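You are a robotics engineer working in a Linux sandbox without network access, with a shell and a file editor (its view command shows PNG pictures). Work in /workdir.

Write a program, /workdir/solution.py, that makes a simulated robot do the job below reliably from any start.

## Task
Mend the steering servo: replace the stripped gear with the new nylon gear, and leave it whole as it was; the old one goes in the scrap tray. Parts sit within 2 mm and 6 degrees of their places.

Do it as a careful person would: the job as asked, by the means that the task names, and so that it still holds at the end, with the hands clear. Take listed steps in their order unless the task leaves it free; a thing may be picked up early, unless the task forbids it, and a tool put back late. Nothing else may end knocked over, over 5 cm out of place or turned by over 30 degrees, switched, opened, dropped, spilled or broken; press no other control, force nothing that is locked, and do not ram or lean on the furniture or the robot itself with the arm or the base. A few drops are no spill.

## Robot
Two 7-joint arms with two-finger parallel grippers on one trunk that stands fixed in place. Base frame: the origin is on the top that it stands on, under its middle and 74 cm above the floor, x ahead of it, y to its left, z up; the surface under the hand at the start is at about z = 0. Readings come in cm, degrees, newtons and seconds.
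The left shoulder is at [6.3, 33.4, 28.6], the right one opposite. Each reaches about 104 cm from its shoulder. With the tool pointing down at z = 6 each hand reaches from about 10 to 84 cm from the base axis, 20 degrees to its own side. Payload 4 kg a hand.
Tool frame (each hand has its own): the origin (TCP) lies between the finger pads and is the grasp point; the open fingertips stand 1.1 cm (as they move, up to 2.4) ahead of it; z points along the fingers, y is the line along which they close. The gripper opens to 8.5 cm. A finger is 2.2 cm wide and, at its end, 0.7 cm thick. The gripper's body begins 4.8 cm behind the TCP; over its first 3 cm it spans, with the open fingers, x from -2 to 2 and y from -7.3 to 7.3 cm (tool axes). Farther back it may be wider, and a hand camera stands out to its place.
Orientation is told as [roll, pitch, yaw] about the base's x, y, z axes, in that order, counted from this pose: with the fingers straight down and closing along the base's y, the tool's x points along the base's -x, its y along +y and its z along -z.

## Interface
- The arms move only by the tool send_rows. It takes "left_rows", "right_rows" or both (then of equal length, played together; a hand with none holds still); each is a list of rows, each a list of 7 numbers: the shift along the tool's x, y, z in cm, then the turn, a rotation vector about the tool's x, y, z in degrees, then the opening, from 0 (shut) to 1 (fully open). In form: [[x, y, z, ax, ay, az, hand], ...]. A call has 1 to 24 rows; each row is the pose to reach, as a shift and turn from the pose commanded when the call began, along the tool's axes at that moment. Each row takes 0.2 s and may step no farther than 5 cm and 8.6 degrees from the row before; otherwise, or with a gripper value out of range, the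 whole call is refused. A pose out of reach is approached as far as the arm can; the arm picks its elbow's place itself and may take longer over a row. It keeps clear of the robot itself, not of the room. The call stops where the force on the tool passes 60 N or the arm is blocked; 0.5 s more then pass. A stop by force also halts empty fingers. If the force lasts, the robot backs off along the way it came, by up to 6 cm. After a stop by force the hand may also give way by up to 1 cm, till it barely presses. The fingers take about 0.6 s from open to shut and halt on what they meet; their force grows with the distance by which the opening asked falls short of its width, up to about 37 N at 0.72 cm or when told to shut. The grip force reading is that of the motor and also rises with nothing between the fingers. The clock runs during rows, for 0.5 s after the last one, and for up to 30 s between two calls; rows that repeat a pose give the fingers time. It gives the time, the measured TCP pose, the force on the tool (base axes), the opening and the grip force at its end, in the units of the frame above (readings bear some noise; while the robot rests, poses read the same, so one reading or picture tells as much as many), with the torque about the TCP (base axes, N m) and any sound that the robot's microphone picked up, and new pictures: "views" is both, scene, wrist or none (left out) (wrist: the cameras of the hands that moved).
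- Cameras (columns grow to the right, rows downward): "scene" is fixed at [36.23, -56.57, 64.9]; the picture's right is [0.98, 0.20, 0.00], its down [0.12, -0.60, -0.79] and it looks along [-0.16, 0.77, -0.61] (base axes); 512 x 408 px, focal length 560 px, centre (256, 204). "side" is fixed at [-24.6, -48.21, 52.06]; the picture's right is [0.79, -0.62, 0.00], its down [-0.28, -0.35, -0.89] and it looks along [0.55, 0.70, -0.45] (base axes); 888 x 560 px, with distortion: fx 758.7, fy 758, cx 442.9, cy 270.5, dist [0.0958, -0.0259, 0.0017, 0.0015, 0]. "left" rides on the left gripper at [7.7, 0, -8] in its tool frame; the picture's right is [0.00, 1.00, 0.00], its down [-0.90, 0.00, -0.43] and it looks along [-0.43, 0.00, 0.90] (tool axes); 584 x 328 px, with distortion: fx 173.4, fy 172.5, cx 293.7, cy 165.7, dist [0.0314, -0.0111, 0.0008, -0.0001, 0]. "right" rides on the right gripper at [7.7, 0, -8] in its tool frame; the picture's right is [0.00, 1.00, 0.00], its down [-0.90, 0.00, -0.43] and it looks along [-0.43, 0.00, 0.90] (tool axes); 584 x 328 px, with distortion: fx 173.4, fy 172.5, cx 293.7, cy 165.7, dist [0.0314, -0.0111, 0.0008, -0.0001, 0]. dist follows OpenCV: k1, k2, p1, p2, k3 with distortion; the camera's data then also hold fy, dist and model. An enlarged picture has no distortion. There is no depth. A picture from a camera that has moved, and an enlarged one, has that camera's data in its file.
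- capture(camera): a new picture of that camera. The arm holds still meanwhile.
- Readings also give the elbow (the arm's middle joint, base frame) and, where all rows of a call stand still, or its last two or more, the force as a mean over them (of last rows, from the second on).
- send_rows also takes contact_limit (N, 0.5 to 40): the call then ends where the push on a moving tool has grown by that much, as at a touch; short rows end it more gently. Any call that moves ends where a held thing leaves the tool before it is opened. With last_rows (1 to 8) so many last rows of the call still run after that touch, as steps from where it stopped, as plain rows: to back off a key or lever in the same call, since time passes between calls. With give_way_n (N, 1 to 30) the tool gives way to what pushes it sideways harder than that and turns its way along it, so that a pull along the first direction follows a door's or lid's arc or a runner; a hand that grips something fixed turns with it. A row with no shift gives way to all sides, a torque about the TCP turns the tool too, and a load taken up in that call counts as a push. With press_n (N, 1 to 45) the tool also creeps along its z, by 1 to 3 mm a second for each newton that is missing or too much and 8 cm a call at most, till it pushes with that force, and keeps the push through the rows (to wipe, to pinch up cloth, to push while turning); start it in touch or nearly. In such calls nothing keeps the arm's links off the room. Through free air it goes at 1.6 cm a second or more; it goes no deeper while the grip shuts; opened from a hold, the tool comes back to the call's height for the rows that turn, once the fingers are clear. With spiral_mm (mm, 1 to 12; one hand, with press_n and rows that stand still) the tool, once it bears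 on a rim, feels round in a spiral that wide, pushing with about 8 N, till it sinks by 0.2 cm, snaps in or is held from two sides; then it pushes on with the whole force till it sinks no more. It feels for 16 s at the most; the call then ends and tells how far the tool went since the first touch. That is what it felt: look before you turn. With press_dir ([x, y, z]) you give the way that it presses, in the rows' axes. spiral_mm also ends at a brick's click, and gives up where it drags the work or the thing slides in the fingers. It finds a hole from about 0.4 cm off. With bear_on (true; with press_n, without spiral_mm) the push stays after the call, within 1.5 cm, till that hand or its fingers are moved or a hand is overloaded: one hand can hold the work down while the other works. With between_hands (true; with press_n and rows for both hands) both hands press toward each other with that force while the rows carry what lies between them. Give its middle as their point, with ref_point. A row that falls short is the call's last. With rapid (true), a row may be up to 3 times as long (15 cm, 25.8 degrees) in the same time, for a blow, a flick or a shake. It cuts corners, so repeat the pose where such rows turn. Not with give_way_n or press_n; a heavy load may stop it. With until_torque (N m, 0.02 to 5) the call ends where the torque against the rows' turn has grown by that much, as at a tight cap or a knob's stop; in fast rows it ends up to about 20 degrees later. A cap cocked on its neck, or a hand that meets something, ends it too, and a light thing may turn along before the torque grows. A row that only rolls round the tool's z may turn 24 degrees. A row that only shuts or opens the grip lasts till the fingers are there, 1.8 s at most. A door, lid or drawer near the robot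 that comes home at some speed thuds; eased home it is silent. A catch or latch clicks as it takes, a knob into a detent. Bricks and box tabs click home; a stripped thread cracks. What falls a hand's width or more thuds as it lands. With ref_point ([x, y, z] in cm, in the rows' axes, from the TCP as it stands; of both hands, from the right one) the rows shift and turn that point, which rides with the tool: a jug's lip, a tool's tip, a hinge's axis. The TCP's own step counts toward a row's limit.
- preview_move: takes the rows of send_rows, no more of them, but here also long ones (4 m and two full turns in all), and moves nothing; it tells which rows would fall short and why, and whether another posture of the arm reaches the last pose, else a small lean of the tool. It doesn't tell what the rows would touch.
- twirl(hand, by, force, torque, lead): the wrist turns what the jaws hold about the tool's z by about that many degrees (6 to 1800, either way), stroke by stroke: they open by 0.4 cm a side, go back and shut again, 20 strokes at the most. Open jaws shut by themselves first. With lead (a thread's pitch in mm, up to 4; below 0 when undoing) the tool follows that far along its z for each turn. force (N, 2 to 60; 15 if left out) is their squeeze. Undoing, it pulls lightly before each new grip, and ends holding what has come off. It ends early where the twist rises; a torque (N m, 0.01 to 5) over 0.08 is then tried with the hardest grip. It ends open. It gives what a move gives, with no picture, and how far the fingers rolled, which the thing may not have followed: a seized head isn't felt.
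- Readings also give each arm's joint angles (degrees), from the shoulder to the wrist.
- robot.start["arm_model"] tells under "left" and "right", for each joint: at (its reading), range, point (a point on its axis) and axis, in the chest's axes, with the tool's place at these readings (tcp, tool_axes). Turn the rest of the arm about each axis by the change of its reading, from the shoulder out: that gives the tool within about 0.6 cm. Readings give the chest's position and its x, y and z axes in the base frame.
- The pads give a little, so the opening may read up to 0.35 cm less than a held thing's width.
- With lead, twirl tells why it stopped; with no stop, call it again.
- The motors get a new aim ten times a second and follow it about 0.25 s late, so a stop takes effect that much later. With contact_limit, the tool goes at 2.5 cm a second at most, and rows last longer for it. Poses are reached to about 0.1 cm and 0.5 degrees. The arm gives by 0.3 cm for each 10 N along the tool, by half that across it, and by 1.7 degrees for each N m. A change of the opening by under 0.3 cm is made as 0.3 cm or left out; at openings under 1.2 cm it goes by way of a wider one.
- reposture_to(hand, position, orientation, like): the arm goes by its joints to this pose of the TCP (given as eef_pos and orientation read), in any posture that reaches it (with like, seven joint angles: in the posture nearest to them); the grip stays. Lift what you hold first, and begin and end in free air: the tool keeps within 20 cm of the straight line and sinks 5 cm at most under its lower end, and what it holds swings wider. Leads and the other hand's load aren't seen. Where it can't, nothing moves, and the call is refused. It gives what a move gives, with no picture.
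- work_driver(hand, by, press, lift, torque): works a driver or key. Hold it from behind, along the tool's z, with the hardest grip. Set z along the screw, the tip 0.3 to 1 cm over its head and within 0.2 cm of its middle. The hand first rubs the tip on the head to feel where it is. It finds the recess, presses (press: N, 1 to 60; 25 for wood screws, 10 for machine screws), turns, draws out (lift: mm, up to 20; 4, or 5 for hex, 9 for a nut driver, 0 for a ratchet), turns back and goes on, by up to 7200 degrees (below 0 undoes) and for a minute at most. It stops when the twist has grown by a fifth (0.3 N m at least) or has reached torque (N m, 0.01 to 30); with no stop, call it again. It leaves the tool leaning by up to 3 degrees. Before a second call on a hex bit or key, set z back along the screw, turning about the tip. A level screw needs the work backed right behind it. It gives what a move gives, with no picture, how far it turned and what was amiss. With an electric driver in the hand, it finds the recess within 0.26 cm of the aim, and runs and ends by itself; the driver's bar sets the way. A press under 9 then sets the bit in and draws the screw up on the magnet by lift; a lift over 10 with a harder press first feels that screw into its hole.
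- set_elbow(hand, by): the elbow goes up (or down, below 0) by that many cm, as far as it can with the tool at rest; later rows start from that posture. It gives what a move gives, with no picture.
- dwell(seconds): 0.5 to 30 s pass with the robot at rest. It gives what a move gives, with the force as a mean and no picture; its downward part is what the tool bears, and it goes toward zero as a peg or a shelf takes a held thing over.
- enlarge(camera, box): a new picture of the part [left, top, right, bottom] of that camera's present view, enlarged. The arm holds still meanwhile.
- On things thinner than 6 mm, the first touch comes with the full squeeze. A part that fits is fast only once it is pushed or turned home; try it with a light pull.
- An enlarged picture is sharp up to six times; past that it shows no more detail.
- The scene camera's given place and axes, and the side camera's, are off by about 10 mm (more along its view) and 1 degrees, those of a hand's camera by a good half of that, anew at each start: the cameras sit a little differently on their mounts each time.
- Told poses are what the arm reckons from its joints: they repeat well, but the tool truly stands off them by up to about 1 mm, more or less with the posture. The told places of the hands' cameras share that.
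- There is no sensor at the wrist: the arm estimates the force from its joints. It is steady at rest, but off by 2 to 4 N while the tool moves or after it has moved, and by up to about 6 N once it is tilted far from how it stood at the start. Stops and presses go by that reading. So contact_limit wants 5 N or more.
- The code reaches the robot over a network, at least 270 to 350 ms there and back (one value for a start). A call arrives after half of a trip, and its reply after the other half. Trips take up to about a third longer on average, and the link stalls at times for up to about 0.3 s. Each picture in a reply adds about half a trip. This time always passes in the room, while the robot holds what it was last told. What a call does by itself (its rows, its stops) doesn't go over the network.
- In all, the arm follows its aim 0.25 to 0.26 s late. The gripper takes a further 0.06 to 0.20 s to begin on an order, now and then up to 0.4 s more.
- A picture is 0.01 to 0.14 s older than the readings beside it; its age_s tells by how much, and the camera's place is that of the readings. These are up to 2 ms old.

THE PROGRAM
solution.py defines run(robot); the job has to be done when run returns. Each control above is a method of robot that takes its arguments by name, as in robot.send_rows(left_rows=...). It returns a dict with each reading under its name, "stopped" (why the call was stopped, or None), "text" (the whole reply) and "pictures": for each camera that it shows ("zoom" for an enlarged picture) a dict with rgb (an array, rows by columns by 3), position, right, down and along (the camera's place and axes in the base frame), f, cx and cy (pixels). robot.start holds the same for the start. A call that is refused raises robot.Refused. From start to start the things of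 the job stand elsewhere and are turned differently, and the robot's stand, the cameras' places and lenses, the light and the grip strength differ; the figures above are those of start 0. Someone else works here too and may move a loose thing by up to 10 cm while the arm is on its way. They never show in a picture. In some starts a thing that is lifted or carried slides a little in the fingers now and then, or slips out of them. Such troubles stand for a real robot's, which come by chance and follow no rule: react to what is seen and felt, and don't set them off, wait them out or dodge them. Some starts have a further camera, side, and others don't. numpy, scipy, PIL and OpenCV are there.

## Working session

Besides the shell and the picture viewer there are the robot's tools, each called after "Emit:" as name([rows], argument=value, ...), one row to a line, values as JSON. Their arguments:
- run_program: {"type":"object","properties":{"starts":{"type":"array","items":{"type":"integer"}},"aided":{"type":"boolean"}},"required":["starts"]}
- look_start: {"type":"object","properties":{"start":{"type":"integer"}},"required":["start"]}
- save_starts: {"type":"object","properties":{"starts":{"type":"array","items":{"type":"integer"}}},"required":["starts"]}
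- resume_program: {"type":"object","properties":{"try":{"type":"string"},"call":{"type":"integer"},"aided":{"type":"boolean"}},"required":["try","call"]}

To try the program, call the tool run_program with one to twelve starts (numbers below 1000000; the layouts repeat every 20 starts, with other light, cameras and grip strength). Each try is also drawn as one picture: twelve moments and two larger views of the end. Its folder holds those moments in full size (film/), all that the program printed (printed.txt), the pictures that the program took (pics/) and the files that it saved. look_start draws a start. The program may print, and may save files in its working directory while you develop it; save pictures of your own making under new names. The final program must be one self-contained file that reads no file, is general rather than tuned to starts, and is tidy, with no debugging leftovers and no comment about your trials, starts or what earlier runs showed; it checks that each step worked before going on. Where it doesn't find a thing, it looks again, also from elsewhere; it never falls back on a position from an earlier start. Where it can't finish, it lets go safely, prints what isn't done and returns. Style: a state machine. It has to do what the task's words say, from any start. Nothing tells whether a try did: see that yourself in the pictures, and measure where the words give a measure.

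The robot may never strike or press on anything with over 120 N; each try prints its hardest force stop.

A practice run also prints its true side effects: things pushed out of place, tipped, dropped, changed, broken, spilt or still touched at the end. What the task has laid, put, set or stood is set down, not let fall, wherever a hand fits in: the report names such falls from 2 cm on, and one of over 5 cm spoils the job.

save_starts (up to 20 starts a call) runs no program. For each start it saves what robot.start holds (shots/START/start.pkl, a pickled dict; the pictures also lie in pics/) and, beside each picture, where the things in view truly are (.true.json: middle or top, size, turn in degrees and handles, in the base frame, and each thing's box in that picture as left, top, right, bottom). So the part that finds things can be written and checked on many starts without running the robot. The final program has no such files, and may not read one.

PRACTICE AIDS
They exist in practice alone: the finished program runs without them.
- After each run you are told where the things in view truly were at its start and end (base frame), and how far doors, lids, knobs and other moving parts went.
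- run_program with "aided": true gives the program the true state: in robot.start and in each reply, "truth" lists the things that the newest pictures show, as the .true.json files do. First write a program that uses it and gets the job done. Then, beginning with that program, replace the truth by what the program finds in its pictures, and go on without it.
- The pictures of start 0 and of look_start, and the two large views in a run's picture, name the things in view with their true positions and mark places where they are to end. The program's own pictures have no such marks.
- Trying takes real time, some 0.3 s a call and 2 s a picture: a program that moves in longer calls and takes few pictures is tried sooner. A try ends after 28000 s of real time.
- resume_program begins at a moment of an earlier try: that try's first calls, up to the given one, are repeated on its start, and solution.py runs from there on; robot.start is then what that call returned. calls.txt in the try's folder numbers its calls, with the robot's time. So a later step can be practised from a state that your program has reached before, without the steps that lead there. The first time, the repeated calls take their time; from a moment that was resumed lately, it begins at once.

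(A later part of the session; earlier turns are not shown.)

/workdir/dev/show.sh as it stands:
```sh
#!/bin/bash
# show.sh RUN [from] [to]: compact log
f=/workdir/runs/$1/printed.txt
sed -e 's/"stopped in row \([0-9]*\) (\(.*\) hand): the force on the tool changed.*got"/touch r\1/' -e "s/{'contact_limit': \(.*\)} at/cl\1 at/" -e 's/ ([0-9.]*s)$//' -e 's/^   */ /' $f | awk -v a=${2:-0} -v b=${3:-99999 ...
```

```bash
cd /workdir && for r in 014_start1 015_start1 016_start17; do echo == $r; cat runs/$r/printed.txt | cut -c1-400 | head -60; done; cat solution.py | head -80; cat dev/lib0.py | head -80
```

```text
== 014_start1
start t 327.2 p [35.46, 23.9, 8.43] o [-0.3, 0.6, -162.8] F [-0.6, -0.3, 1.7] M [0.07, -0.06, 0.03] w 3.48 24.2 j [73.2, 57.4, 25.7, 58.2, -22.9, 68.1, -32.8] stop stopped in row 17 (right hand): the force on the tool changed by as much as was asked; the commanded pose now lies on the row's line, as far along as the tool got
      ["stopped in row 17 (right hand): the force on the tool changed by as much as was asked; the commanded pose now lies on the row's line, as far along as the tool got"]
    {'name': 'steering servo', 'centre': [35.1, 23.8, 4.2], 'size': [11.6, 7.2, 6.2], 'yaw': -164.0, 'tilt': 0, 'foot_top_z': [1.1, 7.3]}
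    {'name': 'output gear', 'centre': [33.5, 23.3, 7.1], 'size': [2.3, 2.3, 3.3], 'yaw': -163.0, 'tilt': 0, 'foot_top_z': [5.5, 8.8]}
    {'name': 'gear cover', 'centre': [35.4, 23.9, 6.9], 'size': [8.0, 3.5, 2.5], 'yaw': -163.0, 'tilt': 1, 'foot_top_z': [5.6, 8.2]}
open t 330.9 p [35.46, 23.9, 8.43] o [-0.3, 0.6, -162.8] F [-0.5, -0.2, 1.0] M [0.09, -0.08, 0.02] w 4.8 0.0 j [73.2, 57.4, 25.7, 58.2, -22.9, 68.1, -32.8] stop None
    {'name': 'steering servo', 'centre': [35.1, 23.8, 4.2], 'size': [11.6, 7.2, 6.2], 'yaw': -164.0, 'tilt': 0, 'foot_top_z': [1.1, 7.3]}
    {'name': 'output gear', 'centre': [33.5, 23.3, 7.1], 'size': [2.3, 2.3, 3.3], 'yaw': -163.0, 'tilt': 0, 'foot_top_z': [5.5, 8.8]}
    {'name': 'gear cover', 'centre': [35.4, 23.8, 6.8], 'size': [8.0, 3.5, 2.5], 'yaw': -164.0, 'tilt': 3, 'foot_top_z': [5.3, 8.2]}
shut t 336.3 p [35.42, 23.88, 13.44] o [-0.3, 0.6, -162.8] F [0.5, 0.3, 0.6] M [0.01, 0.18, -0.28] w 0.0 23.4 j [72.9, 54.4, 26.0, 54.9, -21.5, 74.1, -34.0] stop None
touch t 340.9 p [35.49, 23.95, 10.45] o [-0.3, 0.6, -162.8] F [1.1, -0.6, 2.1] M [0.07, 0.22, -0.02] w 0.0 18.6 j [72.8, 56.2, 25.2, 56.8, -21.8, 70.5, -33.6] stop stopped in row 19 (right hand): the force on the tool changed by as much as was asked; the commanded pose now lies on the row's line, as far along as the tool got
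      ["stopped in row 19 (right hand): the force on the tool changed by as much as was asked; the commanded pose now lies on the row's line, as far along as the tool got"]
press 10 t 343.2 p [35.51, 24.04, 10.3] o [-0.5, 0.7, -162.8] F [0.8, -1.7, 10.7] M [0.01, 0.28, 0.06] w 0.0 18.9 j [72.8, 56.2, 25.0, 57.0, -21.9, 70.0, -33.4] stop None
press 15 t 345.6 p [35.5, 24.06, 10.26] o [-0.7, 0.7, -162.8] F [0.3, -1.7, 14.6] M [-0.02, 0.37, 0.03] w 0.0 19.4 j [72.7, 56.1, 24.9, 57.2, -21.9, 69.7, -33.4] stop None
press 20 t 348.0 p [35.53, 24.09, 10.24] o [-0.7, 0.6, -162.7] F [-1.6, -3.9, 19.5] M [-0.1, 0.47, 0.04] w 0.0 18.9 j [72.6, 56.2, 24.8, 57.0, -22.0, 69.9, -33.3] stop None
press 25 t 350.4 p [35.54, 24.11, 10.22] o [-0.7, 0.5, -162.7] F [-2.5, -5.9, 24.9] M [-0.17, 0.55, 0.06] w 0.0 18.9 j [72.5, 56.3, 24.7, 56.9, -22.0, 69.9, -33.3] stop None
press 30 t 352.8 p [35.54, 24.12, 10.2] o [-0.8, 0.6, -162.7] F [-2.2, -7.2, 29.1] M [-0.21, 0.58, 0.07] w 0.0 18.8 j [72.5, 56.2, 24.7, 57.0, -21.9, 69.8, -33.3] stop None
press 35 t 355.2 p [35.57, 24.11, 10.18] o [-0.8, 0.5, -162.7] F [-3.2, -9.4, 34.8] M [-0.28, 0.65, 0.08] w 0.0 18.8 j [72.4, 56.3, 24.6, 56.9, -21.9, 69.8, -33.2] stop None
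    {'name': 'steering servo', 'centre': [35.2, 23.8, 4.2], 'size': [11.6, 7.2, 6.2], 'yaw': -164.0, 'tilt': 0, 'foot_top_z': [1.1, 7.3]}
    {'name': 'output gear', 'centre': [33.5, 23.3, 7.1], 'size': [2.3, 2.3, 3.3], 'yaw': -163.0, 'tilt': 1, 'foot_top_z': [5.5, 8.8]}
    {'name': 'gear cover', 'centre': [35.4, 23.9, 6.8], 'size': [8.0, 3.5, 2.5], 'yaw': -164.0, 'tilt': 3, 'foot_top_z': [5.3, 8.2]}
== 015_start1
start t 327.2 p [35.46, 23.9, 8.43] o [-0.3, 0.6, -162.8] F [-0.6, -0.3, 1.7] M [0.07, -0.06, 0.03] w 3.48 24.2 j [73.2, 57.4, 25.7, 58.2, -22.9, 68.1, -32.8] stop stopped in row 17 (right hand): the force on the tool changed by as much as was asked; the commanded pose now lies on the row's line, as far along as the tool got
      ["stopped in row 17 (right hand): the force on the tool changed by as much as was asked; the commanded pose now lies on the row's line, as far along as the tool got"]
spiral t 345.0 p [35.35, 23.89, 8.01] o [0.4, 0.1, -163.0] F [5.6, -3.2, 9.6] M [0.09, 0.12, -0.35] w 3.48 24.4 j [72.8, 58.1, 24.6, 57.1, -21.9, 68.9, -33.8] stop None
      ['the right tool went since the first touch: [-0.11, -0.06, -0.43]']
    {'name': 'steering servo', 'centre': [35.1, 23.8, 4.1], 'size': [11.6, 7.2, 6.2], 'yaw': -164.0, 'tilt': 0, 'foot_top_z': [1.0, 7.1]}
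    {'name': 'output gear', 'centre': [33.5, 23.3, 7.0], 'size': [2.3, 2.3, 3.3], 'yaw': -163.0, 'tilt': 0, 'foot_top_z': [5.4, 8.7]}
    {'name': 'gear cover', 'centre': [35.3, 23.8, 6.5], 'size': [8.0, 3.5, 2.5], 'yaw': -163.0, 'tilt': 0, 'foot_top_z': [5.2, 7.7]}
press 16 t 348.2 p [35.32, 23.92, 7.97] o [0.4, 0.1, -163.3] F [5.2, -4.3, 15.1] M [0.03, 0.27, -0.03] w 3.48 25.0 j [72.8, 58.2, 24.6, 57.1, -21.9, 68.9, -34.2] stop None
press 20 t 350.6 p [35.32, 23.96, 7.93] o [0.5, 0.2, -163.3] F [4.1, -5.9, 19.5] M [-0.06, 0.24, -0.04] w 3.48 24.7 j [72.8, 58.2, 24.6, 57.1, -21.8, 68.9, -34.3] stop None
press 24 t 353.0 p [35.36, 23.94, 7.98] o [0.4, 0.2, -163.4] F [3.3, -7.8, 23.9] M [-0.1, 0.29, -0.05] w 3.48 23.9 j [72.8, 58.2, 24.6, 57.1, -21.8, 68.9, -34.3] stop None
      ['heard: snap']
    {'name': 'steering servo', 'centre': [35.1, 23.8, 4.2], 'size': [11.6, 7.2, 6.2], 'yaw': -163.0, 'tilt': 0, 'foot_top_z': [1.1, 7.3]}
    {'name': 'output gear', 'centre': [33.5, 23.3, 7.1], 'size': [2.3, 2.3, 3.3], 'yaw': -163.0, 'tilt': 0, 'foot_top_z': [5.5, 8.8]}
    {'name': 'gear cover', 'centre': [35.3, 23.9, 6.5], 'size': [8.0, 3.5, 2.5], 'yaw': -164.0, 'tilt': 0, 'foot_top_z': [5.2, 7.7]}
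== 016_start17
start t 123.9 p [33.47, 8.62, 7.97] o [0.1, 0.0, -86.4] F [2.9, 0.1, 0.0] M [0.17, 0.29, -0.15] w 3.53 31.0 j [37.4, 44.9, -31.6, 92.8, 28.7, 50.6, 13.5] stop None
0 [33.47  8.62  7.97] [3.3, 1.2, -0.7] [] [('steer', [33.5, 8.5, 4.2], 0), ('gear ', [33.5, 8.7, 6.5], 0)]
1 [33.46  8.61  7.97] [3.7, 1.8, -2.5] [] [('steer', [33.5, 8.5, 4.2], 0), ('gear ', [33.5, 8.7, 6.5], 0)]
2 [33.46  8.61  7.97] [3.6, 1.8, -2.5] [] [('steer', [33.5, 8.5, 4.2], 0), ('gear ', [33.5, 8.7, 6.5], 0)]
3 [33.38  8.57  7.98] [0.6, -0.6, -4.9] [] [('steer', [33.4, 8.4, 4.2], 0), ('gear ', [33.4, 8.6, 6.5], 0)]
4 [33.42  8.63  8.39] [0.7, 1.5, 1.7] ['heard: pop'] [('steer', [33.4, 8.4, 4.2], 0), ('gear ', [33.4, 8.6, 6.9], 0)]
5 [33.4   8.61  8.39] [0.7, 1.4, 2.9] [] [('steer', [33.4, 8.4, 4.2], 0), ('gear ', [33.4, 8.6, 6.9], 0)]
6 [33.4   8.6   8.39] [0.7, 1.6, 0.7] [] [('steer', [33.4, 8.4, 4.2], 0), ('gear ', [33.4, 8.6, 6.9], 0)]
7 [33.4   8.61  8.39] [0.8, 1.7, 0.5] [] [('steer', [33.4, 8.4, 4.2], 0), ('gear ', [33.4, 8.6, 6.9], 0)]
8 [33.41  8.61  8.5 ] [0.8, 1.2, -0.4] [] [('steer', [33.4, 8.4, 4.2], 0), ('gear ', [33.4, 8.6, 7.0], 0)]
9 [33.42  8.61  8.57] [1.5, 0.2, -0.1] [] [('steer', [33.4, 8.4, 4.2], 0), ('gear ', [33.4, 8.6, 7.1], 0)]
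10 [33.41  8.6   8.56] [1.4, 0.1, -0.1] [] [('steer', [33.4, 8.4, 4.2], 0), ('gear ', [33.4, 8.6, 7.1], 0)]
11 [33.41  8.63  8.69] [0.5, 0.6, 0.0] [] [('steer', [33.4, 8.4, 4.2], 0), ('gear ', [33.4, 8.6, 7.2], 0)]
12 [33.42  8.62  8.78] [-0.1, 1.1, -0.2] [] [('steer', [33.4, 8.4, 4.2], 0), ('gear ', [33.4, 8.6, 7.2], 0)]
13 [33.41  8.61  8.77] [-0.1, 1.1, -0.2] [] [('steer', [33.4, 8.4, 4.2], 0), ('gear ', [33.4, 8.6, 7.2], 0)]
import numpy as np, cv2, pickle
from scipy.spatial.transform import Rotation as Rot
R0=np.diag([-1.,1.,-1.])
def rot(yaw,pitch=0,roll=0): return Rot.from_euler('xyz',[roll,pitch,yaw],degrees=True).as_matrix()@R0
def unit(a): return np.array([np.cos(np.radians(a)),np.sin(np.radians(a)),0.])
class Arm:
    def __init__(s,robot,side):
        s.r=robot; s.side=side; s.last=robot.start; s.grip=1.0; s.log=[]
    def take(s,r):
        if s.side+'_eef_pos' in r: s.last=r
        return r
    @property
    def p(s): return np.array(s.last[s.side+'_eef_pos'])
    @property
    def R(s):
        o=s.last[s.side+'_orientation']; return rot(o[2],o[1],o[0])
    def g(s,k): return s.last[s.side+'_'+k]
    def say(s,tag=''):
        print(tag,'t',s.last['t'],'p',s.g('eef_pos'),'o',s.g('orientation'),'F',s.g('contact_force'),'M',s.g('moment'),'w',s.g('grip_width'),s.g('grasp_force'),'j',s.g('joint angles'),'stop',s.last['stopped'])
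        extra=[l for l in s.last['text'].split('\n') if not l.startswith(('t:','left_','right_','chest')) and 'joints allow' not in l]
        if extra: print('     ',extra)
    def rows(s,rows,**kw):
        return s.take(s.r.send_rows(**{s.side+'_rows':[[float(x) for x in r] for r in rows]},**kw))
    def go(s,p=None,R=None,grip=None,step=3.0,turn=8.0,hold=1,**kw):
        p=s.p if p is None else np.array(p,float); R=s.R if R is None else R
        if grip is not None: s.grip=grip
        while True:
            d=s.R.T@(p-s.p); w=Rot.from_matrix(s.R.T@R).as_rotvec(degrees=True)
            n=max(1,int(np.ceil(max(np.linalg.norm(d)/step,np.linalg.norm(w)/turn))))
            m=min(n,24-hold)
            rows=[[*(d*k/n),*(w*k/n),s.grip] for k in range(1,m+1)]
            if m==n: rows+= [rows[-1]]*hold
            r=s.rows(rows,**kw)
            if m==n or r['stopped']: return r
    def fine(s,p,R,**kw):
        s.go(p,R,**kw)
        for i in range(2):
            if np.linalg.norm(s.p-p)<0.02: break
            s.go(p,R)
    def jaws(s,w,n=2):
        s.grip=w/8.5
        return s.rows([[0,0,0,0,0,0,s.grip]]*n)
    def shot(s,cam=None):
        cam=cam or s.side
        r=s.r.capture(camera=cam); return r['pictures'][cam]
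    def zoom(s,pic,X,k=5,cam=None):
        u,v=proj(pic,X); H,W=pic['rgb'].shape[:2]; w,h=W/k/2,H/k/2
        u=np.clip(u,w,W-w); v=np.clip(v,h,H-h)
        r=s.r.enlarge(camera=cam or s.side,box=[int(u-w),int(v-h),int(u+w),int(v+h)])
        return r['pictures']['zoom']
def proj(pic,X):
    d=np.array(X,float)-pic['position']; z=d@pic['along']
    return pic['cx']+pic['f']*(d@pic['right'])/z, pic['cy']+pic.get('fy',pic['f'])*(d@pic['down'])/z
def truth(r,name):
    for t in r.get('truth',[]):
        if t['name']==name and 'centre' in t: return t
def tr(robot):
    for t in robot.capture(camera='scene').get('truth'):
        if t['name'] not in ('leaflet','teal club t-shirt','repair board','scrap tray'): print('   ',t)
def camof(a):
    return dict(position=a.p+a.R@[7.74,0,-8.04],right=a.R@[0,1,0],down=a.R@[-.9015,0,-.4328],along=a.R@[-.4328,0,.9015],f=173.4,cx=293.7,cy=165.7,rgb=np.zeros((328,584,3)))
def zm(a,X,k): return a.zoom(camof(a),X,k)
def run(robot):
    a=Arm(robot,'right'); a.grip=2.5/8.5; a.say('start')
    for k in range(14):
        a.rows([[0,0,-0.06,0,0,0,a.grip]]*3)
        print(k, a.p, a.g('contact_force'), [l for l in a.last['text'].split('\n') if 'heard' in l], [(t['name'][:5],t['centre'],t['tilt']) for t in robot.capture(camera='scene')['truth'] if t['name'] in('steering servo','gear cover')])
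import numpy as np, cv2, pickle
from scipy.spatial.transform import Rotation as Rot
R0=np.diag([-1.,1.,-1.])
def rot(yaw,pitch=0,roll=0): return Rot.from_euler('xyz',[roll,pitch,yaw],degrees=True).as_matrix()@R0
def unit(a): return np.array([np.cos(np.radians(a)),np.sin(np.radians(a)),0.])
class Arm:
    def __init__(s,robot,side):
        s.r=robot; s.side=side; s.last=robot.start; s.grip=1.0; s.log=[]
    def take(s,r):
        if s.side+'_eef_pos' in r: s.last=r
        return r
    @property
    def p(s): return np.array(s.last[s.side+'_eef_pos'])
    @property
    def R(s):
        o=s.last[s.side+'_orientation']; return rot(o[2],o[1],o[0])
    def g(s,k): return s.last[s.side+'_'+k]
    def say(s,tag=''):
        print(tag,'t',s.last['t'],'p',s.g('eef_pos'),'o',s.g('orientation'),'F',s.g('contact_force'),'M',s.g('moment'),'w',s.g('grip_width'),s.g('grasp_force'),'j',s.g('joint angles'),'stop',s.last['stopped'])
        extra=[l for l in s.last['text'].split('\n') if not l.startswith(('t:','left_','right_','chest')) and 'joints allow' not in l]
        if extra: print('     ',extra)
    def rows(s,rows,**kw):
        return s.take(s.r.send_rows(**{s.side+'_rows':[[float(x) for x in r] for r in rows]},**kw))
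    def go(s,p=None,R=None,grip=None,step=3.0,turn=8.0,hold=1,**kw):
        p=s.p if p is None else np.array(p,float); R=s.R if R is None else R
        if grip is not None: s.grip=grip
        while True:
            d=s.R.T@(p-s.p); w=Rot.from_matrix(s.R.T@R).as_rotvec(degrees=True)
            n=max(1,int(np.ceil(max(np.linalg.norm(d)/step,np.linalg.norm(w)/turn))))
            m=min(n,24-hold)
            rows=[[*(d*k/n),*(w*k/n),s.grip] for k in range(1,m+1)]
            if m==n: rows+= [rows[-1]]*hold
            r=s.rows(rows,**kw)
            if m==n or r['stopped']: return r
    def fine(s,p,R,**kw):
        s.go(p,R,**kw)
        for i in range(2):
            if np.linalg.norm(s.p-p)<0.02: break
            s.go(p,R)
    def jaws(s,w,n=2):
        s.grip=w/8.5
        return s.rows([[0,0,0,0,0,0,s.grip]]*n)
    def shot(s,cam=None):
        cam=cam or s.side
        r=s.r.capture(camera=cam); return r['pictures'][cam]
    def zoom(s,pic,X,k=5,cam=None):
        u,v=proj(pic,X); H,W=pic['rgb'].shape[:2]; w,h=W/k/2,H/k/2
        u=np.clip(u,w,W-w); v=np.clip(v,h,H-h)
        r=s.r.enlarge(camera=cam or s.side,box=[int(u-w),int(v-h),int(u+w),int(v+h)])
        return r['pictures']['zoom']
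def proj(pic,X):
    d=np.array(X,float)-pic['position']; z=d@pic['along']
    return pic['cx']+pic['f']*(d@pic['right'])/z, pic['cy']+pic.get('fy',pic['f'])*(d@pic['down'])/z
def truth(r,name):
    for t in r.get('truth',[]):
        if t['name']==name and 'centre' in t: return t
def tr(robot):
    for t in robot.capture(camera='scene').get('truth'):
        if t['name'] not in ('leaflet','teal club t-shirt','repair board','scrap tray'): print('   ',t)
def camof(a):
    return dict(position=a.p+a.R@[7.74,0,-8.04],right=a.R@[0,1,0],down=a.R@[-.9015,0,-.4328],along=a.R@[-.4328,0,.9015],f=173.4,cx=293.7,cy=165.7,rgb=np.zeros((328,584,3)))
def zm(a,X,k): return a.zoom(camof(a),X,k)
```

```bash
cd /workdir && for s in 0 13 17; do echo == $s; dev/show.sh 013_start$s | grep -v '^ L0' | tail -45; done
```

```text
== 0
 312.9 RECOVER right stripped gear -> None
 315.7 PLAN right stripped gear -> None
 grasp [30.24 20.89 15.05] yaw -119.6 tilt 0.6 berth [30.35 21.24  1.1 ] yaw -105.8 tilt 0.0 goal [30.2  20.9   3.76] yaw -119.6 tilt 0.3
 315.7 CARRY right stripped gear -> None
CARRY: the stripped gear cannot be made out in the fingers
 318.6 RECOVER right stripped gear -> None
 321.4 PLAN right stripped gear -> None
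 grasp [30.24 20.98 15.05] yaw -119.6 tilt 0.4 berth [30.35 21.24  1.1 ] yaw -105.8 tilt 0.0 goal [30.2  20.9   3.76] yaw -119.6 tilt 0.3
 321.4 CARRY right stripped gear -> None
CARRY: the stripped gear cannot be made out in the fingers
 324.3 RECOVER right stripped gear -> None
 327.2 PLAN right stripped gear -> None
 grasp [30.25 20.94 15.01] yaw -119.6 tilt 0.3 berth [30.35 21.24  1.1 ] yaw -105.8 tilt 0.0 goal [30.2  20.9   3.76] yaw -119.6 tilt 0.3
 327.2 CARRY right stripped gear -> None
CARRY: the stripped gear cannot be made out in the fingers
 330.1 RECOVER right stripped gear -> None
 333.0 PLAN right stripped gear -> None
 grasp [30.21 20.99 15.  ] yaw -119.6 tilt 0.3 berth [30.35 21.24  1.1 ] yaw -105.8 tilt 0.0 goal [30.2  20.9   3.76] yaw -119.6 tilt 0.3
 333.0 CARRY right stripped gear -> None
CARRY: the stripped gear cannot be made out in the fingers
 335.7 RECOVER right stripped gear -> None
 338.6 PLAN right stripped gear -> None
 grasp [30.24 20.91 15.05] yaw -119.6 tilt 0.4 berth [30.35 21.24  1.1 ] yaw -105.8 tilt 0.0 goal [30.2  20.9   3.76] yaw -119.6 tilt 0.3
 338.6 CARRY right stripped gear -> None
CARRY: the stripped gear cannot be made out in the fingers
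 341.3 RECOVER right stripped gear -> None
 344.2 PLAN right stripped gear -> None
 grasp [30.25 21.   15.05] yaw -119.6 tilt 0.4 berth [30.35 21.24  1.1 ] yaw -105.8 tilt 0.0 goal [30.2  20.9   3.76] yaw -119.6 tilt 0.3
 344.2 CARRY right stripped gear -> None
CARRY: the stripped gear cannot be made out in the fingers
 347.1 RECOVER right stripped gear -> None
 350.0 PLAN right stripped gear -> None
 grasp [30.21 20.96 15.03] yaw -119.6 tilt 0.4 berth [30.35 21.24  1.1 ] yaw -105.8 tilt 0.0 goal [30.2  20.9   3.76] yaw -119.6 tilt 0.3
 350.0 CARRY right stripped gear -> None
CARRY: the stripped gear cannot be made out in the fingers
 352.9 RECOVER right stripped gear -> None
 355.7 PLAN right stripped gear -> None
 grasp [30.28 21.01 15.04] yaw -119.6 tilt 0.4 berth [30.35 21.24  1.1 ] yaw -105.8 tilt 0.0 goal [30.2  20.9   3.76] yaw -119.6 tilt 0.3
 355.7 CARRY right stripped gear -> None
CARRY: the stripped gear cannot be made out in the fingers
 358.6 RECOVER right stripped gear -> None
CHOOSE: too many attempts
 361.5 FINISH right stripped gear -> None
 send cl6.0 at [30.24 20.94  3.63] err [0.04 0.04 3.63] F [ 1.  -1.3  4.9] w 2.27 [touch r17]
Not done: the stripped gear is not in the scrap tray; the nylon gear is not in the servo; the output gear is not in the servo; the gear cover is not in the servo; the servo horn is not in the servo
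== 13
CARRY: the stripped gear cannot be made out in the fingers
 313.7 RECOVER right stripped gear -> scrap tray
 316.7 PLAN right stripped gear -> scrap tray
 grasp [ 16.14 -17.15  15.07] yaw -165.1 tilt 11.9 berth [ 16.05 -17.09   1.01] yaw -151.4 tilt 0.0 goal [ 16.11 -17.17   3.77] yaw -165.1 tilt 12.0
 316.7 CARRY right stripped gear -> scrap tray
CARRY: the stripped gear cannot be made out in the fingers
 319.5 RECOVER right stripped gear -> scrap tray
 322.5 PLAN right stripped gear -> scrap tray
 grasp [ 16.15 -17.11  14.97] yaw -165.1 tilt 11.9 berth [ 15.99 -16.89   0.9 ] yaw -151.4 tilt 0.0 goal [ 16.05 -16.97   3.66] yaw -165.1 tilt 12.0
 322.5 CARRY right stripped gear -> scrap tray
CARRY: the stripped gear cannot be made out in the fingers
 325.3 RECOVER right stripped gear -> scrap tray
 328.2 PLAN right stripped gear -> scrap tray
 grasp [ 16.18 -16.98  15.08] yaw -165.1 tilt 11.9 berth [ 15.99 -16.89   0.92] yaw -151.4 tilt 0.0 goal [ 16.05 -16.97   3.68] yaw -165.1 tilt 12.0
 328.2 CARRY right stripped gear -> scrap tray
CARRY: the stripped gear cannot be made out in the fingers
 331.0 RECOVER right stripped gear -> scrap tray
 334.0 PLAN right stripped gear -> scrap tray
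 grasp [ 16.1  -16.94  15.03] yaw -165.5 tilt 12.2 berth [ 15.98 -16.88   0.91] yaw -151.8 tilt 0.0 goal [ 16.04 -16.97   3.66] yaw -165.5 tilt 12.0
 334.0 CARRY right stripped gear -> scrap tray
 L100 n=1 share 0.68 [ 16.02 -16.88   0.49] yaw 88.7 tilt 7.7
 L101 n=1 share 0.70 [ 15.98 -16.97  11.29] yaw -137.4 tilt 0.2
 L102 n=26 share 0.70 [ 15.98 -16.97  11.29] yaw -137.4 tilt 0.2
CARRY: the stripped gear cannot be made out in the fingers
 336.7 RECOVER right stripped gear -> scrap tray
 339.7 PLAN right stripped gear -> scrap tray
 grasp [ 16.17 -16.96  15.04] yaw -165.4 tilt 11.7 berth [ 15.96 -16.9    0.89] yaw -151.7 tilt 0.0 goal [ 16.03 -16.98   3.65] yaw -165.4 tilt 12.0
 339.7 CARRY right stripped gear -> scrap tray
 L103 n=1 share 0.78 [ 16.1  -17.08   0.6 ] yaw 88.8 tilt 8.1
 L104 n=1 share 0.71 [ 15.91 -16.95  11.31] yaw -167.4 tilt 0.3
 L105 n=26 share 0.71 [ 15.91 -16.95  11.31] yaw -137.4 tilt 0.3
CARRY: the stripped gear cannot be made out in the fingers
 342.5 RECOVER right stripped gear -> scrap tray
 345.4 PLAN right stripped gear -> scrap tray
 grasp [ 16.06 -16.98  15.03] yaw -165.4 tilt 12.2 berth [ 16.04 -17.09   0.99] yaw -151.7 tilt 0.0 goal [ 16.1  -17.18   3.75] yaw -165.4 tilt 12.0
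 345.4 CARRY right stripped gear -> scrap tray
 L106 n=1 share 0.80 [ 16.08 -17.09   0.57] yaw 88.8 tilt 8.0
 L107 n=1 share 0.72 [ 15.99 -17.17  11.29] yaw -167.4 tilt 0.2
 L108 n=26 share 0.72 [ 15.99 -17.17  11.29] yaw -167.4 tilt 0.2
CARRY: the stripped gear cannot be made out in the fingers
 348.2 RECOVER right stripped gear -> scrap tray
CHOOSE: too many attempts
 351.1 FINISH right stripped gear -> scrap tray
 send cl6.0 at [16.83 16.15  3.76] err [0.02 0.02 3.76] F [-0.8  0.2  2.5] w 2.2 [touch r16]
Not done: the stripped gear is not in the scrap tray; the nylon gear is not in the servo; the output gear is not in the servo; the gear cover is not in the servo; the servo horn is not in the servo
== 17
 grasp [34.42 -9.77 15.14] yaw -24.8 tilt 0.7 berth [29.25 17.69  1.1 ] yaw -3.0 tilt 0.0 goal [29.3  17.74  3.88] yaw -4.8 tilt 0.6
 488.3 CARRY right gear cover -> None
 send  at [32.35 17.48 15.02] err [ 0.01  0.   -0.12] F [ 1.3  0.2 -9.4] w 3.49 
 send  at [32.37 17.51 13.9 ] err [ 0.03  0.03 -0.1 ] F [ 0.8 -0.3 -8.2] w 3.49 
CARRY: the spot on the board is not free
 493.2 RECOVER right gear cover -> None
 send  at [32.37 17.47 14.96] err [-0.   -0.04  0.06] F [ 1.1  1.7 -9.3] w 3.49 
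 495.2 PLAN right gear cover -> None
 grasp [32.37 17.47 14.96] yaw -5.0 tilt 0.4 berth [27.89 -3.26  1.1 ] yaw -3.2 tilt 0.0 goal [27.94 -3.22  3.88] yaw -5.0 tilt 0.6
 495.2 CARRY right gear cover -> None
 send  at [31.04 -3.56 14.87] err [ 0.05 -0.07 -0.03] F [ 1.4  1.2 -9.5] w 3.49 
 send  at [31.12 -3.53 14.03] err [ 0.13 -0.04  0.03] F [  0.8   0.6 -10.3] w 3.49 
CARRY: the spot on the board is not free
 499.5 RECOVER right gear cover -> None
 send  at [31.04 -3.51 15.01] err [-0.08  0.02 -0.02] F [  1.2  -0.9 -10.8] w 3.49 
 501.5 PLAN right gear cover -> None
 grasp [31.04 -3.51 15.01] yaw -5.0 tilt 1.1 berth [25.72  1.89  1.1 ] yaw -3.2 tilt 0.0 goal [25.77  1.93  3.88] yaw -5.0 tilt 0.6
 501.5 CARRY right gear cover -> None
 send  at [28.69  1.68 15.06] err [-0.12  0.02  0.03] F [ 0.3 -0.9 -9.4] w 3.49 
 send  at [28.72  1.67 13.98] err [-0.09  0.01 -0.02] F [ 0.5  0.4 -7.6] w 3.49 
CARRY: the spot on the board is not free
 504.6 RECOVER right gear cover -> None
 send  at [28.8   1.7  14.98] err [0.08 0.03 0.  ] F [-0.5  2.4 -8.9] w 3.49 
 506.6 PLAN right gear cover -> None
 grasp [28.8   1.7  14.98] yaw -5.1 tilt 0.4 berth [33.24 17.44  1.1 ] yaw -43.3 tilt 0.0 goal [33.3  17.43  3.88] yaw -45.1 tilt 0.6
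 506.6 CARRY right gear cover -> None
 send  at [35.5  15.34 14.89] err [ 0.04  0.07 -0.09] F [-0.3  1.7 -8.3] w 3.49 
 send  at [35.46 15.24 13.96] err [-0.   -0.03 -0.04] F [ 1.2 -0.4 -8.6] w 3.49 
CARRY: the spot on the board is not free
 510.5 RECOVER right gear cover -> None
 send  at [35.49 15.23 14.98] err [ 0.03 -0.01  0.02] F [ 0.6  1.6 -8.7] w 3.49 
 512.5 PLAN right gear cover -> None
 grasp [35.49 15.23 14.98] yaw -44.8 tilt 0.4 berth [ 30.87 -11.47   1.1 ] yaw -63.0 tilt 0.0 goal [ 30.93 -11.5    3.88] yaw -64.8 tilt 0.6
 512.5 CARRY right gear cover -> None
 send  at [ 32.14 -14.27  14.86] err [-0.09 -0.01 -0.1 ] F [-0.8  1.6 -9.8] w 3.49 
 send  at [ 32.2  -14.24  13.9 ] err [-0.03  0.02 -0.1 ] F [ 0.6  1.  -7. ] w 3.49 
CARRY: the spot on the board is not free
 517.6 RECOVER right gear cover -> None
 send  at [ 32.17 -14.2   14.96] err [-0.03  0.04  0.06] F [ 0.3  1.5 -9. ] w 3.49 
CHOOSE: too many attempts
 519.6 FINISH right gear cover -> None
 send  at [27.91 11.84 14.89] err [-0.    0.03 -0.01] F [ 0.7  0.4 -9.3] w 3.49 
 send  at [27.93 11.81 14.  ] err [ 0.02 -0.    0.  ] F [ 0.4  1.1 -7.5] w 3.49 
 send cl6.0 at [27.86 11.91  9.59] err [-0.06  0.1   9.59] F [ 1.1  3.  -6.3] w 3.49 [touch r18]
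Not done: the gear cover is not in the servo; the servo horn is not in the servo
```

```bash
cd /workdir && for s in 1 4 17; do echo == $s; dev/show.sh 013_start$s | grep -A14 'SET right gear cover -> servo\|SET left gear cover -> servo' | head -60; done
```

```text
== 1
 313.8 SET right gear cover -> servo
 L055 n=1 share 0.85 [35.46 23.78  9.36] yaw -162.7 tilt 0.1
 gear cover in hand: [ 0.08  0.06 -2.87] yaw 0.1 tilt 0.6 [ 0.22 -0.6   0.  ]
 send cl6.0 at [35.45 23.91  8.45] err [-0.    0.02  1.  ] F [-0.6 -0.3  1.7] w 3.48 [touch r17]
 send {'press_n': 24} at [35.48 24.03  8.19] err [ 0.03  0.14 -0.26] F [-4.8 -7.  24.3] w 3.48 
 send {'press_n': 32} at [35.54 24.07  7.92] err [ 0.09  0.18 -0.27] F [-5.4 -7.8 30.3] w 3.48 
 send {'press_n': 40} at [35.69 24.15  7.36] err [ 0.24  0.26 -0.56] F [ -7.1 -11.5  40. ] w 3.48 
 send {'press_n': 2} at [35.48 23.96  7.46] err [0.03 0.07 0.1 ] F [-0.1  1.2  3.6] w 3.48 
 339.3 CHECK right gear cover -> servo
 L056 n=1 share 0.65 [35.29 23.79  1.1 ] yaw -163.3 tilt 0.0
 L057 n=1 share 0.79 [35.42 23.87  5.28] yaw -163.3 tilt 1.5
 gear cover in servo: [-0.15 -0.02  4.08] yaw -0.0 tilt 0.0 
 340.7 PLAN right servo horn -> servo
 grasp [23.34 21.92  3.8 ] yaw -153.7 tilt 0.0 berth [33.66 23.3   7.89] yaw -163.2 tilt 0.0 goal [33.66 23.3  10.59] yaw -153.3 tilt 0.0
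 340.7 APPROACH right servo horn -> servo
== 4
== 17
 332.7 SET right gear cover -> servo
 L055 n=1 share 0.76 [33.06  8.44  9.4 ] yaw -85.3 tilt 0.6
 gear cover in hand: [-0.02 -0.05 -2.78] yaw 1.8 tilt 0.6 [-0.08 -0.64  0.  ]
 send cl6.0 at [33.2   8.39  8.48] err [0.04 0.   1.12] F [-0.9 -0.4  2. ] w 3.49 [touch r15]
 send {'press_n': 24} at [33.21  8.4   8.29] err [ 0.05  0.01 -0.19] F [-4.5 -6.1 23.4] w 3.49 ['heard: snap']
 send {'press_n': 2} at [33.2   8.43  8.37] err [0.04 0.04 0.08] F [-1.9 -0.5  1.9] w 3.49 
SET: the gear cover stopped 0.4 cm short of its place
 350.2 RECOVER right gear cover -> servo
 send  at [33.12  8.37 13.92] err [-0.08 -0.06 -0.08] F [ 0.6  1.8 -9.6] w 3.49 
 353.5 PLAN right gear cover -> servo
 grasp [33.12  8.37 13.92] yaw -87.2 tilt 0.6 berth [33.1   8.43  5.18] yaw -85.4 tilt 0.0 goal [33.15  8.38  7.96] yaw -87.2 tilt 0.6
 353.5 CARRY right gear cover -> servo
 send  at [33.28  5.23 13.95] err [-0.01 -0.1  -0.05] F [ 0.   0.9 -8.9] w 3.49 
 L056 n=1 share 0.12 [33.5   7.57  1.1 ] yaw -83.4 tilt 0.0
 L057 n=60 share 0.16 [33.93  8.61  1.1 ] yaw 3.6 tilt 0.0
```

```bash
cd /workdir && dev/show.sh 013_start4 | grep -v '^ send' | head -150; ls runs/013_start4 | grep -v '^L'
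```

```text
 0.0 SURVEY right None -> None
 board [21.03  0.75 -0.  ] yaw -92.2 tilt 0.0 rest [12.34 57.64 44.99] yaw 135.0 tilt 0.1
 11.1 SEARCH right servo -> None
 L001 n=60 share 0.62 [21.57  8.82  0.56] yaw -151.2 tilt 1.6
 29.1 CALIBRATE right None -> None
 L002 n=3 share 0.69 [21.68  8.95  0.65] yaw -151.8 tilt 1.1
 mount [ 0.    0.26 -0.54] [1.17 0.26 0.12] [21.26  9.05  1.1 ] yaw -151.3 tilt 0.0 misfit 0.001
 L003 n=3 share 0.68 [21.41  9.18  0.99] yaw -151.1 tilt 1.4
 mount [ 0.16  0.28 -0.57] [ 1.1  -0.2  -0.16] [21.31  9.05  1.1 ] yaw -151.2 tilt 0.0 misfit 0.002
 L004 n=3 share 0.70 [21.33  8.89  1.16] yaw -151.4 tilt 0.7
 mount [ 0.08  0.09 -0.59] [ 0.72 -0.29 -0.16] [21.21  8.96  1.1 ] yaw -151.4 tilt 0.0 misfit 0.044
 L005 n=3 share 0.70 [21.35  9.03  1.19] yaw -151.7 tilt 1.3
 mount [ 0.03  0.05 -0.57] [ 0.57 -0.16 -0.15] [21.22  8.95  1.1 ] yaw -151.5 tilt 0.0 misfit 0.040
 L006 n=3 share 0.80 [21.21  8.99  1.14] yaw -151.9 tilt 0.3
 mount [ 0.03  0.03 -0.57] [ 0.54 -0.18 -0.08] [21.22  8.96  1.1 ] yaw -151.6 tilt 0.0 misfit 0.039
 55.0 SEARCH right scrap tray -> None
 L007 n=30 share 0.92 [ 24.3  -15.12   1.52] yaw 87.2 tilt 2.7
 64.9 SEARCH right peg -> None
 L008 n=1 share 0.77 [16.39 -9.69  1.1 ] yaw 18.1 tilt 0.0
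 74.0 SEARCH right nylon gear -> None
 L009 n=32 share 0.79 [ 12.07 -18.37   1.24] yaw -3.7 tilt 0.3
 83.0 PLAN right servo horn -> None
 grasp [19.72  8.15 10.59] yaw 138.4 tilt 0.0 berth [17.35 18.05  1.1 ] yaw -151.6 tilt 0.0 goal [17.35 18.05  3.8 ] yaw 138.4 tilt 0.0
 83.0 APPROACH right servo horn -> None
 L010 n=1 share 0.75 [21.17  8.97  1.1 ] yaw -151.8 tilt 0.0
 L011 n=1 share 0.91 [19.65  8.18  7.88] yaw -151.7 tilt 0.6
 servo horn in servo: [ 1.72 -0.01  6.79] yaw 0.3 tilt 0.0 
 91.9 GRASP right servo horn -> None
 102.2 CARRY right servo horn -> None
 L012 n=1 share 0.90 [17.27 18.2  11.32] yaw -151.5 tilt 1.0
 servo horn in hand: [-0.02  0.   -2.71] yaw 69.7 tilt 1.3 [-0.62  1.15  0.  ]
 105.2 SET right servo horn -> None
 L013 n=1 share 0.87 [17.41 18.06  4.11] yaw -151.5 tilt 0.4
 servo horn in hand: [-0.   0.  -2.7] yaw 69.8 tilt 1.2 [-0.67  1.04  0.  ]
 118.7 CHECK right servo horn -> None
 L014 n=1 share 0.89 [17.49 18.    1.08] yaw -151.6 tilt 0.6
 120.3 PLAN right gear cover -> None
 grasp [21.35  9.07  7.98] yaw -151.8 tilt 0.0 berth [23.46 -2.71  1.1 ] yaw -151.8 tilt 0.0 goal [23.46 -2.71  3.9 ] yaw -151.8 tilt 0.0
 120.3 APPROACH right gear cover -> None
 L015 n=1 share 0.74 [21.16  8.95  1.1 ] yaw -151.7 tilt 0.0
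 L016 n=1 share 0.80 [21.32  9.01  5.14] yaw -151.5 tilt 1.7
 gear cover in servo: [-0.2  -0.01  4.08] yaw 0.1 tilt 0.0 
 127.7 GRASP right gear cover -> None
 140.7 CARRY right gear cover -> None
 L017 n=1 share 0.87 [20.7  -4.14 11.13] yaw -151.6 tilt 0.1
 gear cover in hand: [ 0.13  0.1  -2.83] yaw 0.4 tilt 0.2 [ 0.15  0.02 -0.  ]
 142.7 SET right gear cover -> None
 L018 n=1 share 0.75 [23.44 -2.7   4.09] yaw -151.6 tilt 0.4
 gear cover in hand: [ 0.14  0.08 -2.79] yaw 0.4 tilt 0.5 [ 0.38 -0.34  0.  ]
 156.4 CHECK right gear cover -> None
 L019 n=1 share 0.88 [23.61 -2.63  1.11] yaw -151.6 tilt 0.2
 158.1 PLAN right output gear -> peg
 grasp [19.31  7.96  8.57] yaw -151.7 tilt 0.0 berth [16.39 -9.69  1.6 ] yaw -171.7 tilt 0.0 goal [15.99 -9.75  4.67] yaw -171.7 tilt 0.0
 158.1 APPROACH right output gear -> peg
 L020 n=1 share 0.48 [21.12  8.83  1.1 ] yaw -151.8 tilt 0.0
 L021 n=1 share 0.86 [19.69  8.08  5.63] yaw -147.9 tilt 0.2
 output gear in servo: [ 1.68 -0.01  4.4 ] yaw 3.9 tilt 0.0 
 163.6 GRASP right output gear -> peg
 174.7 CARRY right output gear -> peg
 L022 n=1 share 0.82 [16.33 -9.7   1.1 ] yaw -3.7 tilt 0.0
 L023 n=1 share 0.75 [16.42 -9.67 10.94] yaw -171.8 tilt 0.9
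 output gear in hand: [-0.34  0.04 -3.1 ] yaw 0.0 tilt 0.9 [-0.6   0.63  0.  ]
 178.4 SET right output gear -> peg
 L024 n=1 share 0.81 [16.38 -9.73  3.19] yaw -171.8 tilt 0.2
 output gear in hand: [-0.4   0.06 -3.11] yaw 0.0 tilt 0.7 [-0.56  0.45  0.  ]
 191.4 CHECK right output gear -> peg
 L025 n=1 share 0.87 [16.45 -9.64  1.83] yaw -171.8 tilt 0.1
 output gear in peg: [0.03 0.04 0.5 ] yaw -171.7 tilt 0.0 
 193.0 PLAN right stripped gear -> scrap tray
 grasp [20.77  8.64  8.11] yaw -151.8 tilt 0.0 berth [ 24.28 -15.14   1.92] yaw -171.8 tilt 0.0 goal [ 23.89 -15.19   4.53] yaw -171.8 tilt 0.0
 193.0 APPROACH right stripped gear -> scrap tray
 L026 n=1 share 0.46 [21.16  8.79  1.1 ] yaw -151.2 tilt 0.0
 L027 n=1 share 0.63 [21.16  8.82  5.47] yaw -137.8 tilt 0.2
 L028 n=128 share 0.63 [21.16  8.82  5.47] yaw 12.2 tilt 0.2
APPROACH: the stripped gear is not where it was
 197.8 RECOVER right stripped gear -> scrap tray
 201.2 SEARCH right stripped gear -> scrap tray
 L029 n=128 share 0.72 [22.73  9.68  5.22] yaw 12.1 tilt 1.2
 L030 n=64 share 0.17 [29.9  12.67  1.49] yaw 105.9 tilt 136.5
 L031 n=128 share 0.72 [22.73  9.68  5.28] yaw 12.2 tilt 1.1
 L032 n=64 share 0.19 [29.64  5.26  1.45] yaw 98.1 tilt 136.7
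 L033 n=32 share 0.23 [ 9.26 -0.75  1.51] yaw 102.0 tilt 137.9
 L034 n=32 share 0.28 [9.8  0.51 0.39] yaw -75.0 tilt 33.1
 L035 n=64 share 0.16 [29.33  0.24  2.55] yaw -69.4 tilt 135.3
 L036 n=32 share 0.19 [6.13 0.97 1.44] yaw 68.1 tilt 137.9
 L037 n=32 share 0.19 [6.06 3.63 1.37] yaw 96.1 tilt 138.2
 L038 n=64 share 0.07 [24.26 24.56  2.54] yaw -5.9 tilt 137.7
 L039 n=96 share 0.17 [23.47 12.5   2.15] yaw 13.5 tilt 2.4
 L040 n=64 share 0.13 [29.99  8.68  2.6 ] yaw 106.4 tilt 136.2
 L041 n=64 share 0.14 [29.75 10.79  1.51] yaw 84.8 tilt 137.7
 L042 n=128 share 0.67 [21.1   8.87  5.63] yaw 12.3 tilt 0.5
 stripped gear in servo: [ 0.   -0.07  4.4 ] yaw 163.5 tilt 0.0 
 294.7 PLAN right stripped gear -> scrap tray
 grasp [20.77  8.65  8.11] yaw -151.2 tilt 0.0 berth [ 24.28 -15.14   1.92] yaw -27.8 tilt 0.0 goal [ 23.89 -15.06   4.53] yaw 168.8 tilt 0.0
 294.7 APPROACH right stripped gear -> scrap tray
 L043 n=1 share 0.46 [21.18  8.76  1.1 ] yaw -151.3 tilt 0.0
 L044 n=1 share 0.62 [21.16  8.78  5.46] yaw 12.2 tilt 0.0
 L045 n=128 share 0.62 [21.15  8.77  5.44] yaw 12.2 tilt 0.1
APPROACH: the stripped gear is not where it was
 303.1 RECOVER right stripped gear -> scrap tray
 306.5 SEARCH right stripped gear -> scrap tray
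 L046 n=128 share 0.73 [22.73  9.69  5.25] yaw 12.2 tilt 0.9
 L047 n=64 share 0.13 [29.74 11.96  1.51] yaw 77.9 tilt 137.9
 L048 n=128 share 0.72 [22.69  9.65  5.15] yaw 12.3 tilt 1.3
 L049 n=64 share 0.19 [29.96  7.58  2.6 ] yaw 84.6 tilt 135.7
 L050 n=32 share 0.14 [9.6  1.93 0.21] yaw 93.1 tilt 31.7
 L051 n=32 share 0.28 [9.02 0.5  1.53] yaw 136.1 tilt 138.0
 L052 n=64 share 0.14 [10.1  15.01  0.22] yaw 85.0 tilt 35.5
 L053 n=32 share 0.20 [5.73 1.18 1.5 ] yaw 81.3 tilt 137.8
 L054 n=32 share 0.19 [6.38 2.73 1.49] yaw 94.9 tilt 136.5
 L055 n=32 share 0.18 [5.99 3.87 1.47] yaw 109.5 tilt 135.1
 L056 n=64 share 0.16 [22.99 12.49  1.13] yaw -6.8 tilt 1.9
 L057 n=64 share 0.20 [29.97  7.95  2.57] yaw 77.3 tilt 135.9
 L058 n=64 share 0.17 [29.69 10.55  1.48] yaw 72.8 tilt 136.8
 L059 n=128 share 0.63 [21.12  8.87  5.62] yaw -17.7 tilt 0.3
 stripped gear in servo: [-0.   -0.09  4.4 ] yaw 133.6 tilt 0.0 
 396.6 PLAN right stripped gear -> scrap tray
 grasp [20.79  8.65  8.11] yaw -151.3 tilt 0.0 berth [ 24.28 -15.14   1.92] yaw -57.8 tilt 0.0 goal [ 23.89 -15.06   4.53] yaw 168.7 tilt 0.0
 396.6 APPROACH right stripped gear -> scrap tray
 L060 n=1 share 0.45 [21.15  8.79  1.1 ] yaw -151.2 tilt 0.0
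 L061 n=1 share 0.60 [21.17  8.82  5.51] yaw -17.9 tilt 0.2
 L062 n=128 share 0.61 [21.14  8.81  5.46] yaw 12.1 tilt 0.1
APPROACH: the stripped gear is not where it was
 404.7 RECOVER right stripped gear -> scrap tray
 408.1 SEARCH right stripped gear -> scrap tray
 L063 n=128 share 0.72 [22.75  9.67  5.24] yaw 12.2 tilt 1.1
 L064 n=64 share 0.08 [32.63 12.24  2.57] yaw -62.2 tilt 137.6
 L065 n=128 share 0.72 [22.73  9.69  5.18] yaw 12.2 tilt 1.0
 L066 n=64 share 0.16 [29.5   5.08  1.49] yaw 67.3 tilt 137.6
 L067 n=32 share 0.26 [ 9.49  0.62 -0.03] yaw 13.4 tilt 3.6
 L068 n=64 share 0.14 [31.26  5.94  2.54] yaw -102.1 tilt 139.8
 L069 n=64 share 0.15 [10.1  15.08  0.23] yaw 95.8 tilt 34.8
 L070 n=32 share 0.23 [5.83 0.82 1.47] yaw 56.6 tilt 138.7
 L071 n=32 share 0.19 [5.98 3.77 1.46] yaw 90.1 tilt 137.7
 L072 n=32 share 0.16 [ 5.67  4.21 -0.03] yaw -5.4 tilt 0.4
 L073 n=64 share 0.17 [22.43 11.95  2.05] yaw 11.0 tilt 2.3
 L074 n=64 share 0.16 [29.95  8.47  2.57] yaw 107.7 tilt 136.6
 L075 n=64 share 0.15 [29.54  5.57  1.57] yaw 92.6 tilt 136.1
 L076 n=128 share 0.65 [21.14  8.84  5.58] yaw 12.3 tilt 0.3
 stripped gear in servo: [-0.02 -0.03  4.4 ] yaw 163.4 tilt 0.0 
 496.8 PLAN right stripped gear -> scrap tray
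 grasp [20.8   8.63  8.11] yaw -151.2 tilt 0.0 berth [ 24.28 -15.14   1.92] yaw -27.8 tilt 0.0 goal [ 23.89 -15.06   4.53] yaw 168.8 tilt 0.0
 496.8 APPROACH right stripped gear -> scrap tray
 L077 n=1 share 0.46 [21.16  8.79  1.1 ] yaw -151.2 tilt 0.0
 L078 n=1 share 0.63 [21.16  8.82  5.48] yaw 12.2 tilt 0.1
 L079 n=128 share 0.63 [21.14  8.81  5.44] yaw 12.2 tilt 0.2
APPROACH: the stripped gear is not where it was
 505.1 RECOVER right stripped gear -> scrap tray
 508.4 SEARCH right stripped gear -> scrap tray
 L080 n=128 share 0.72 [22.74  9.67  5.25] yaw -17.8 tilt 1.0
calls.txt
film
film.png
pics
printed.txt
solution.py
```

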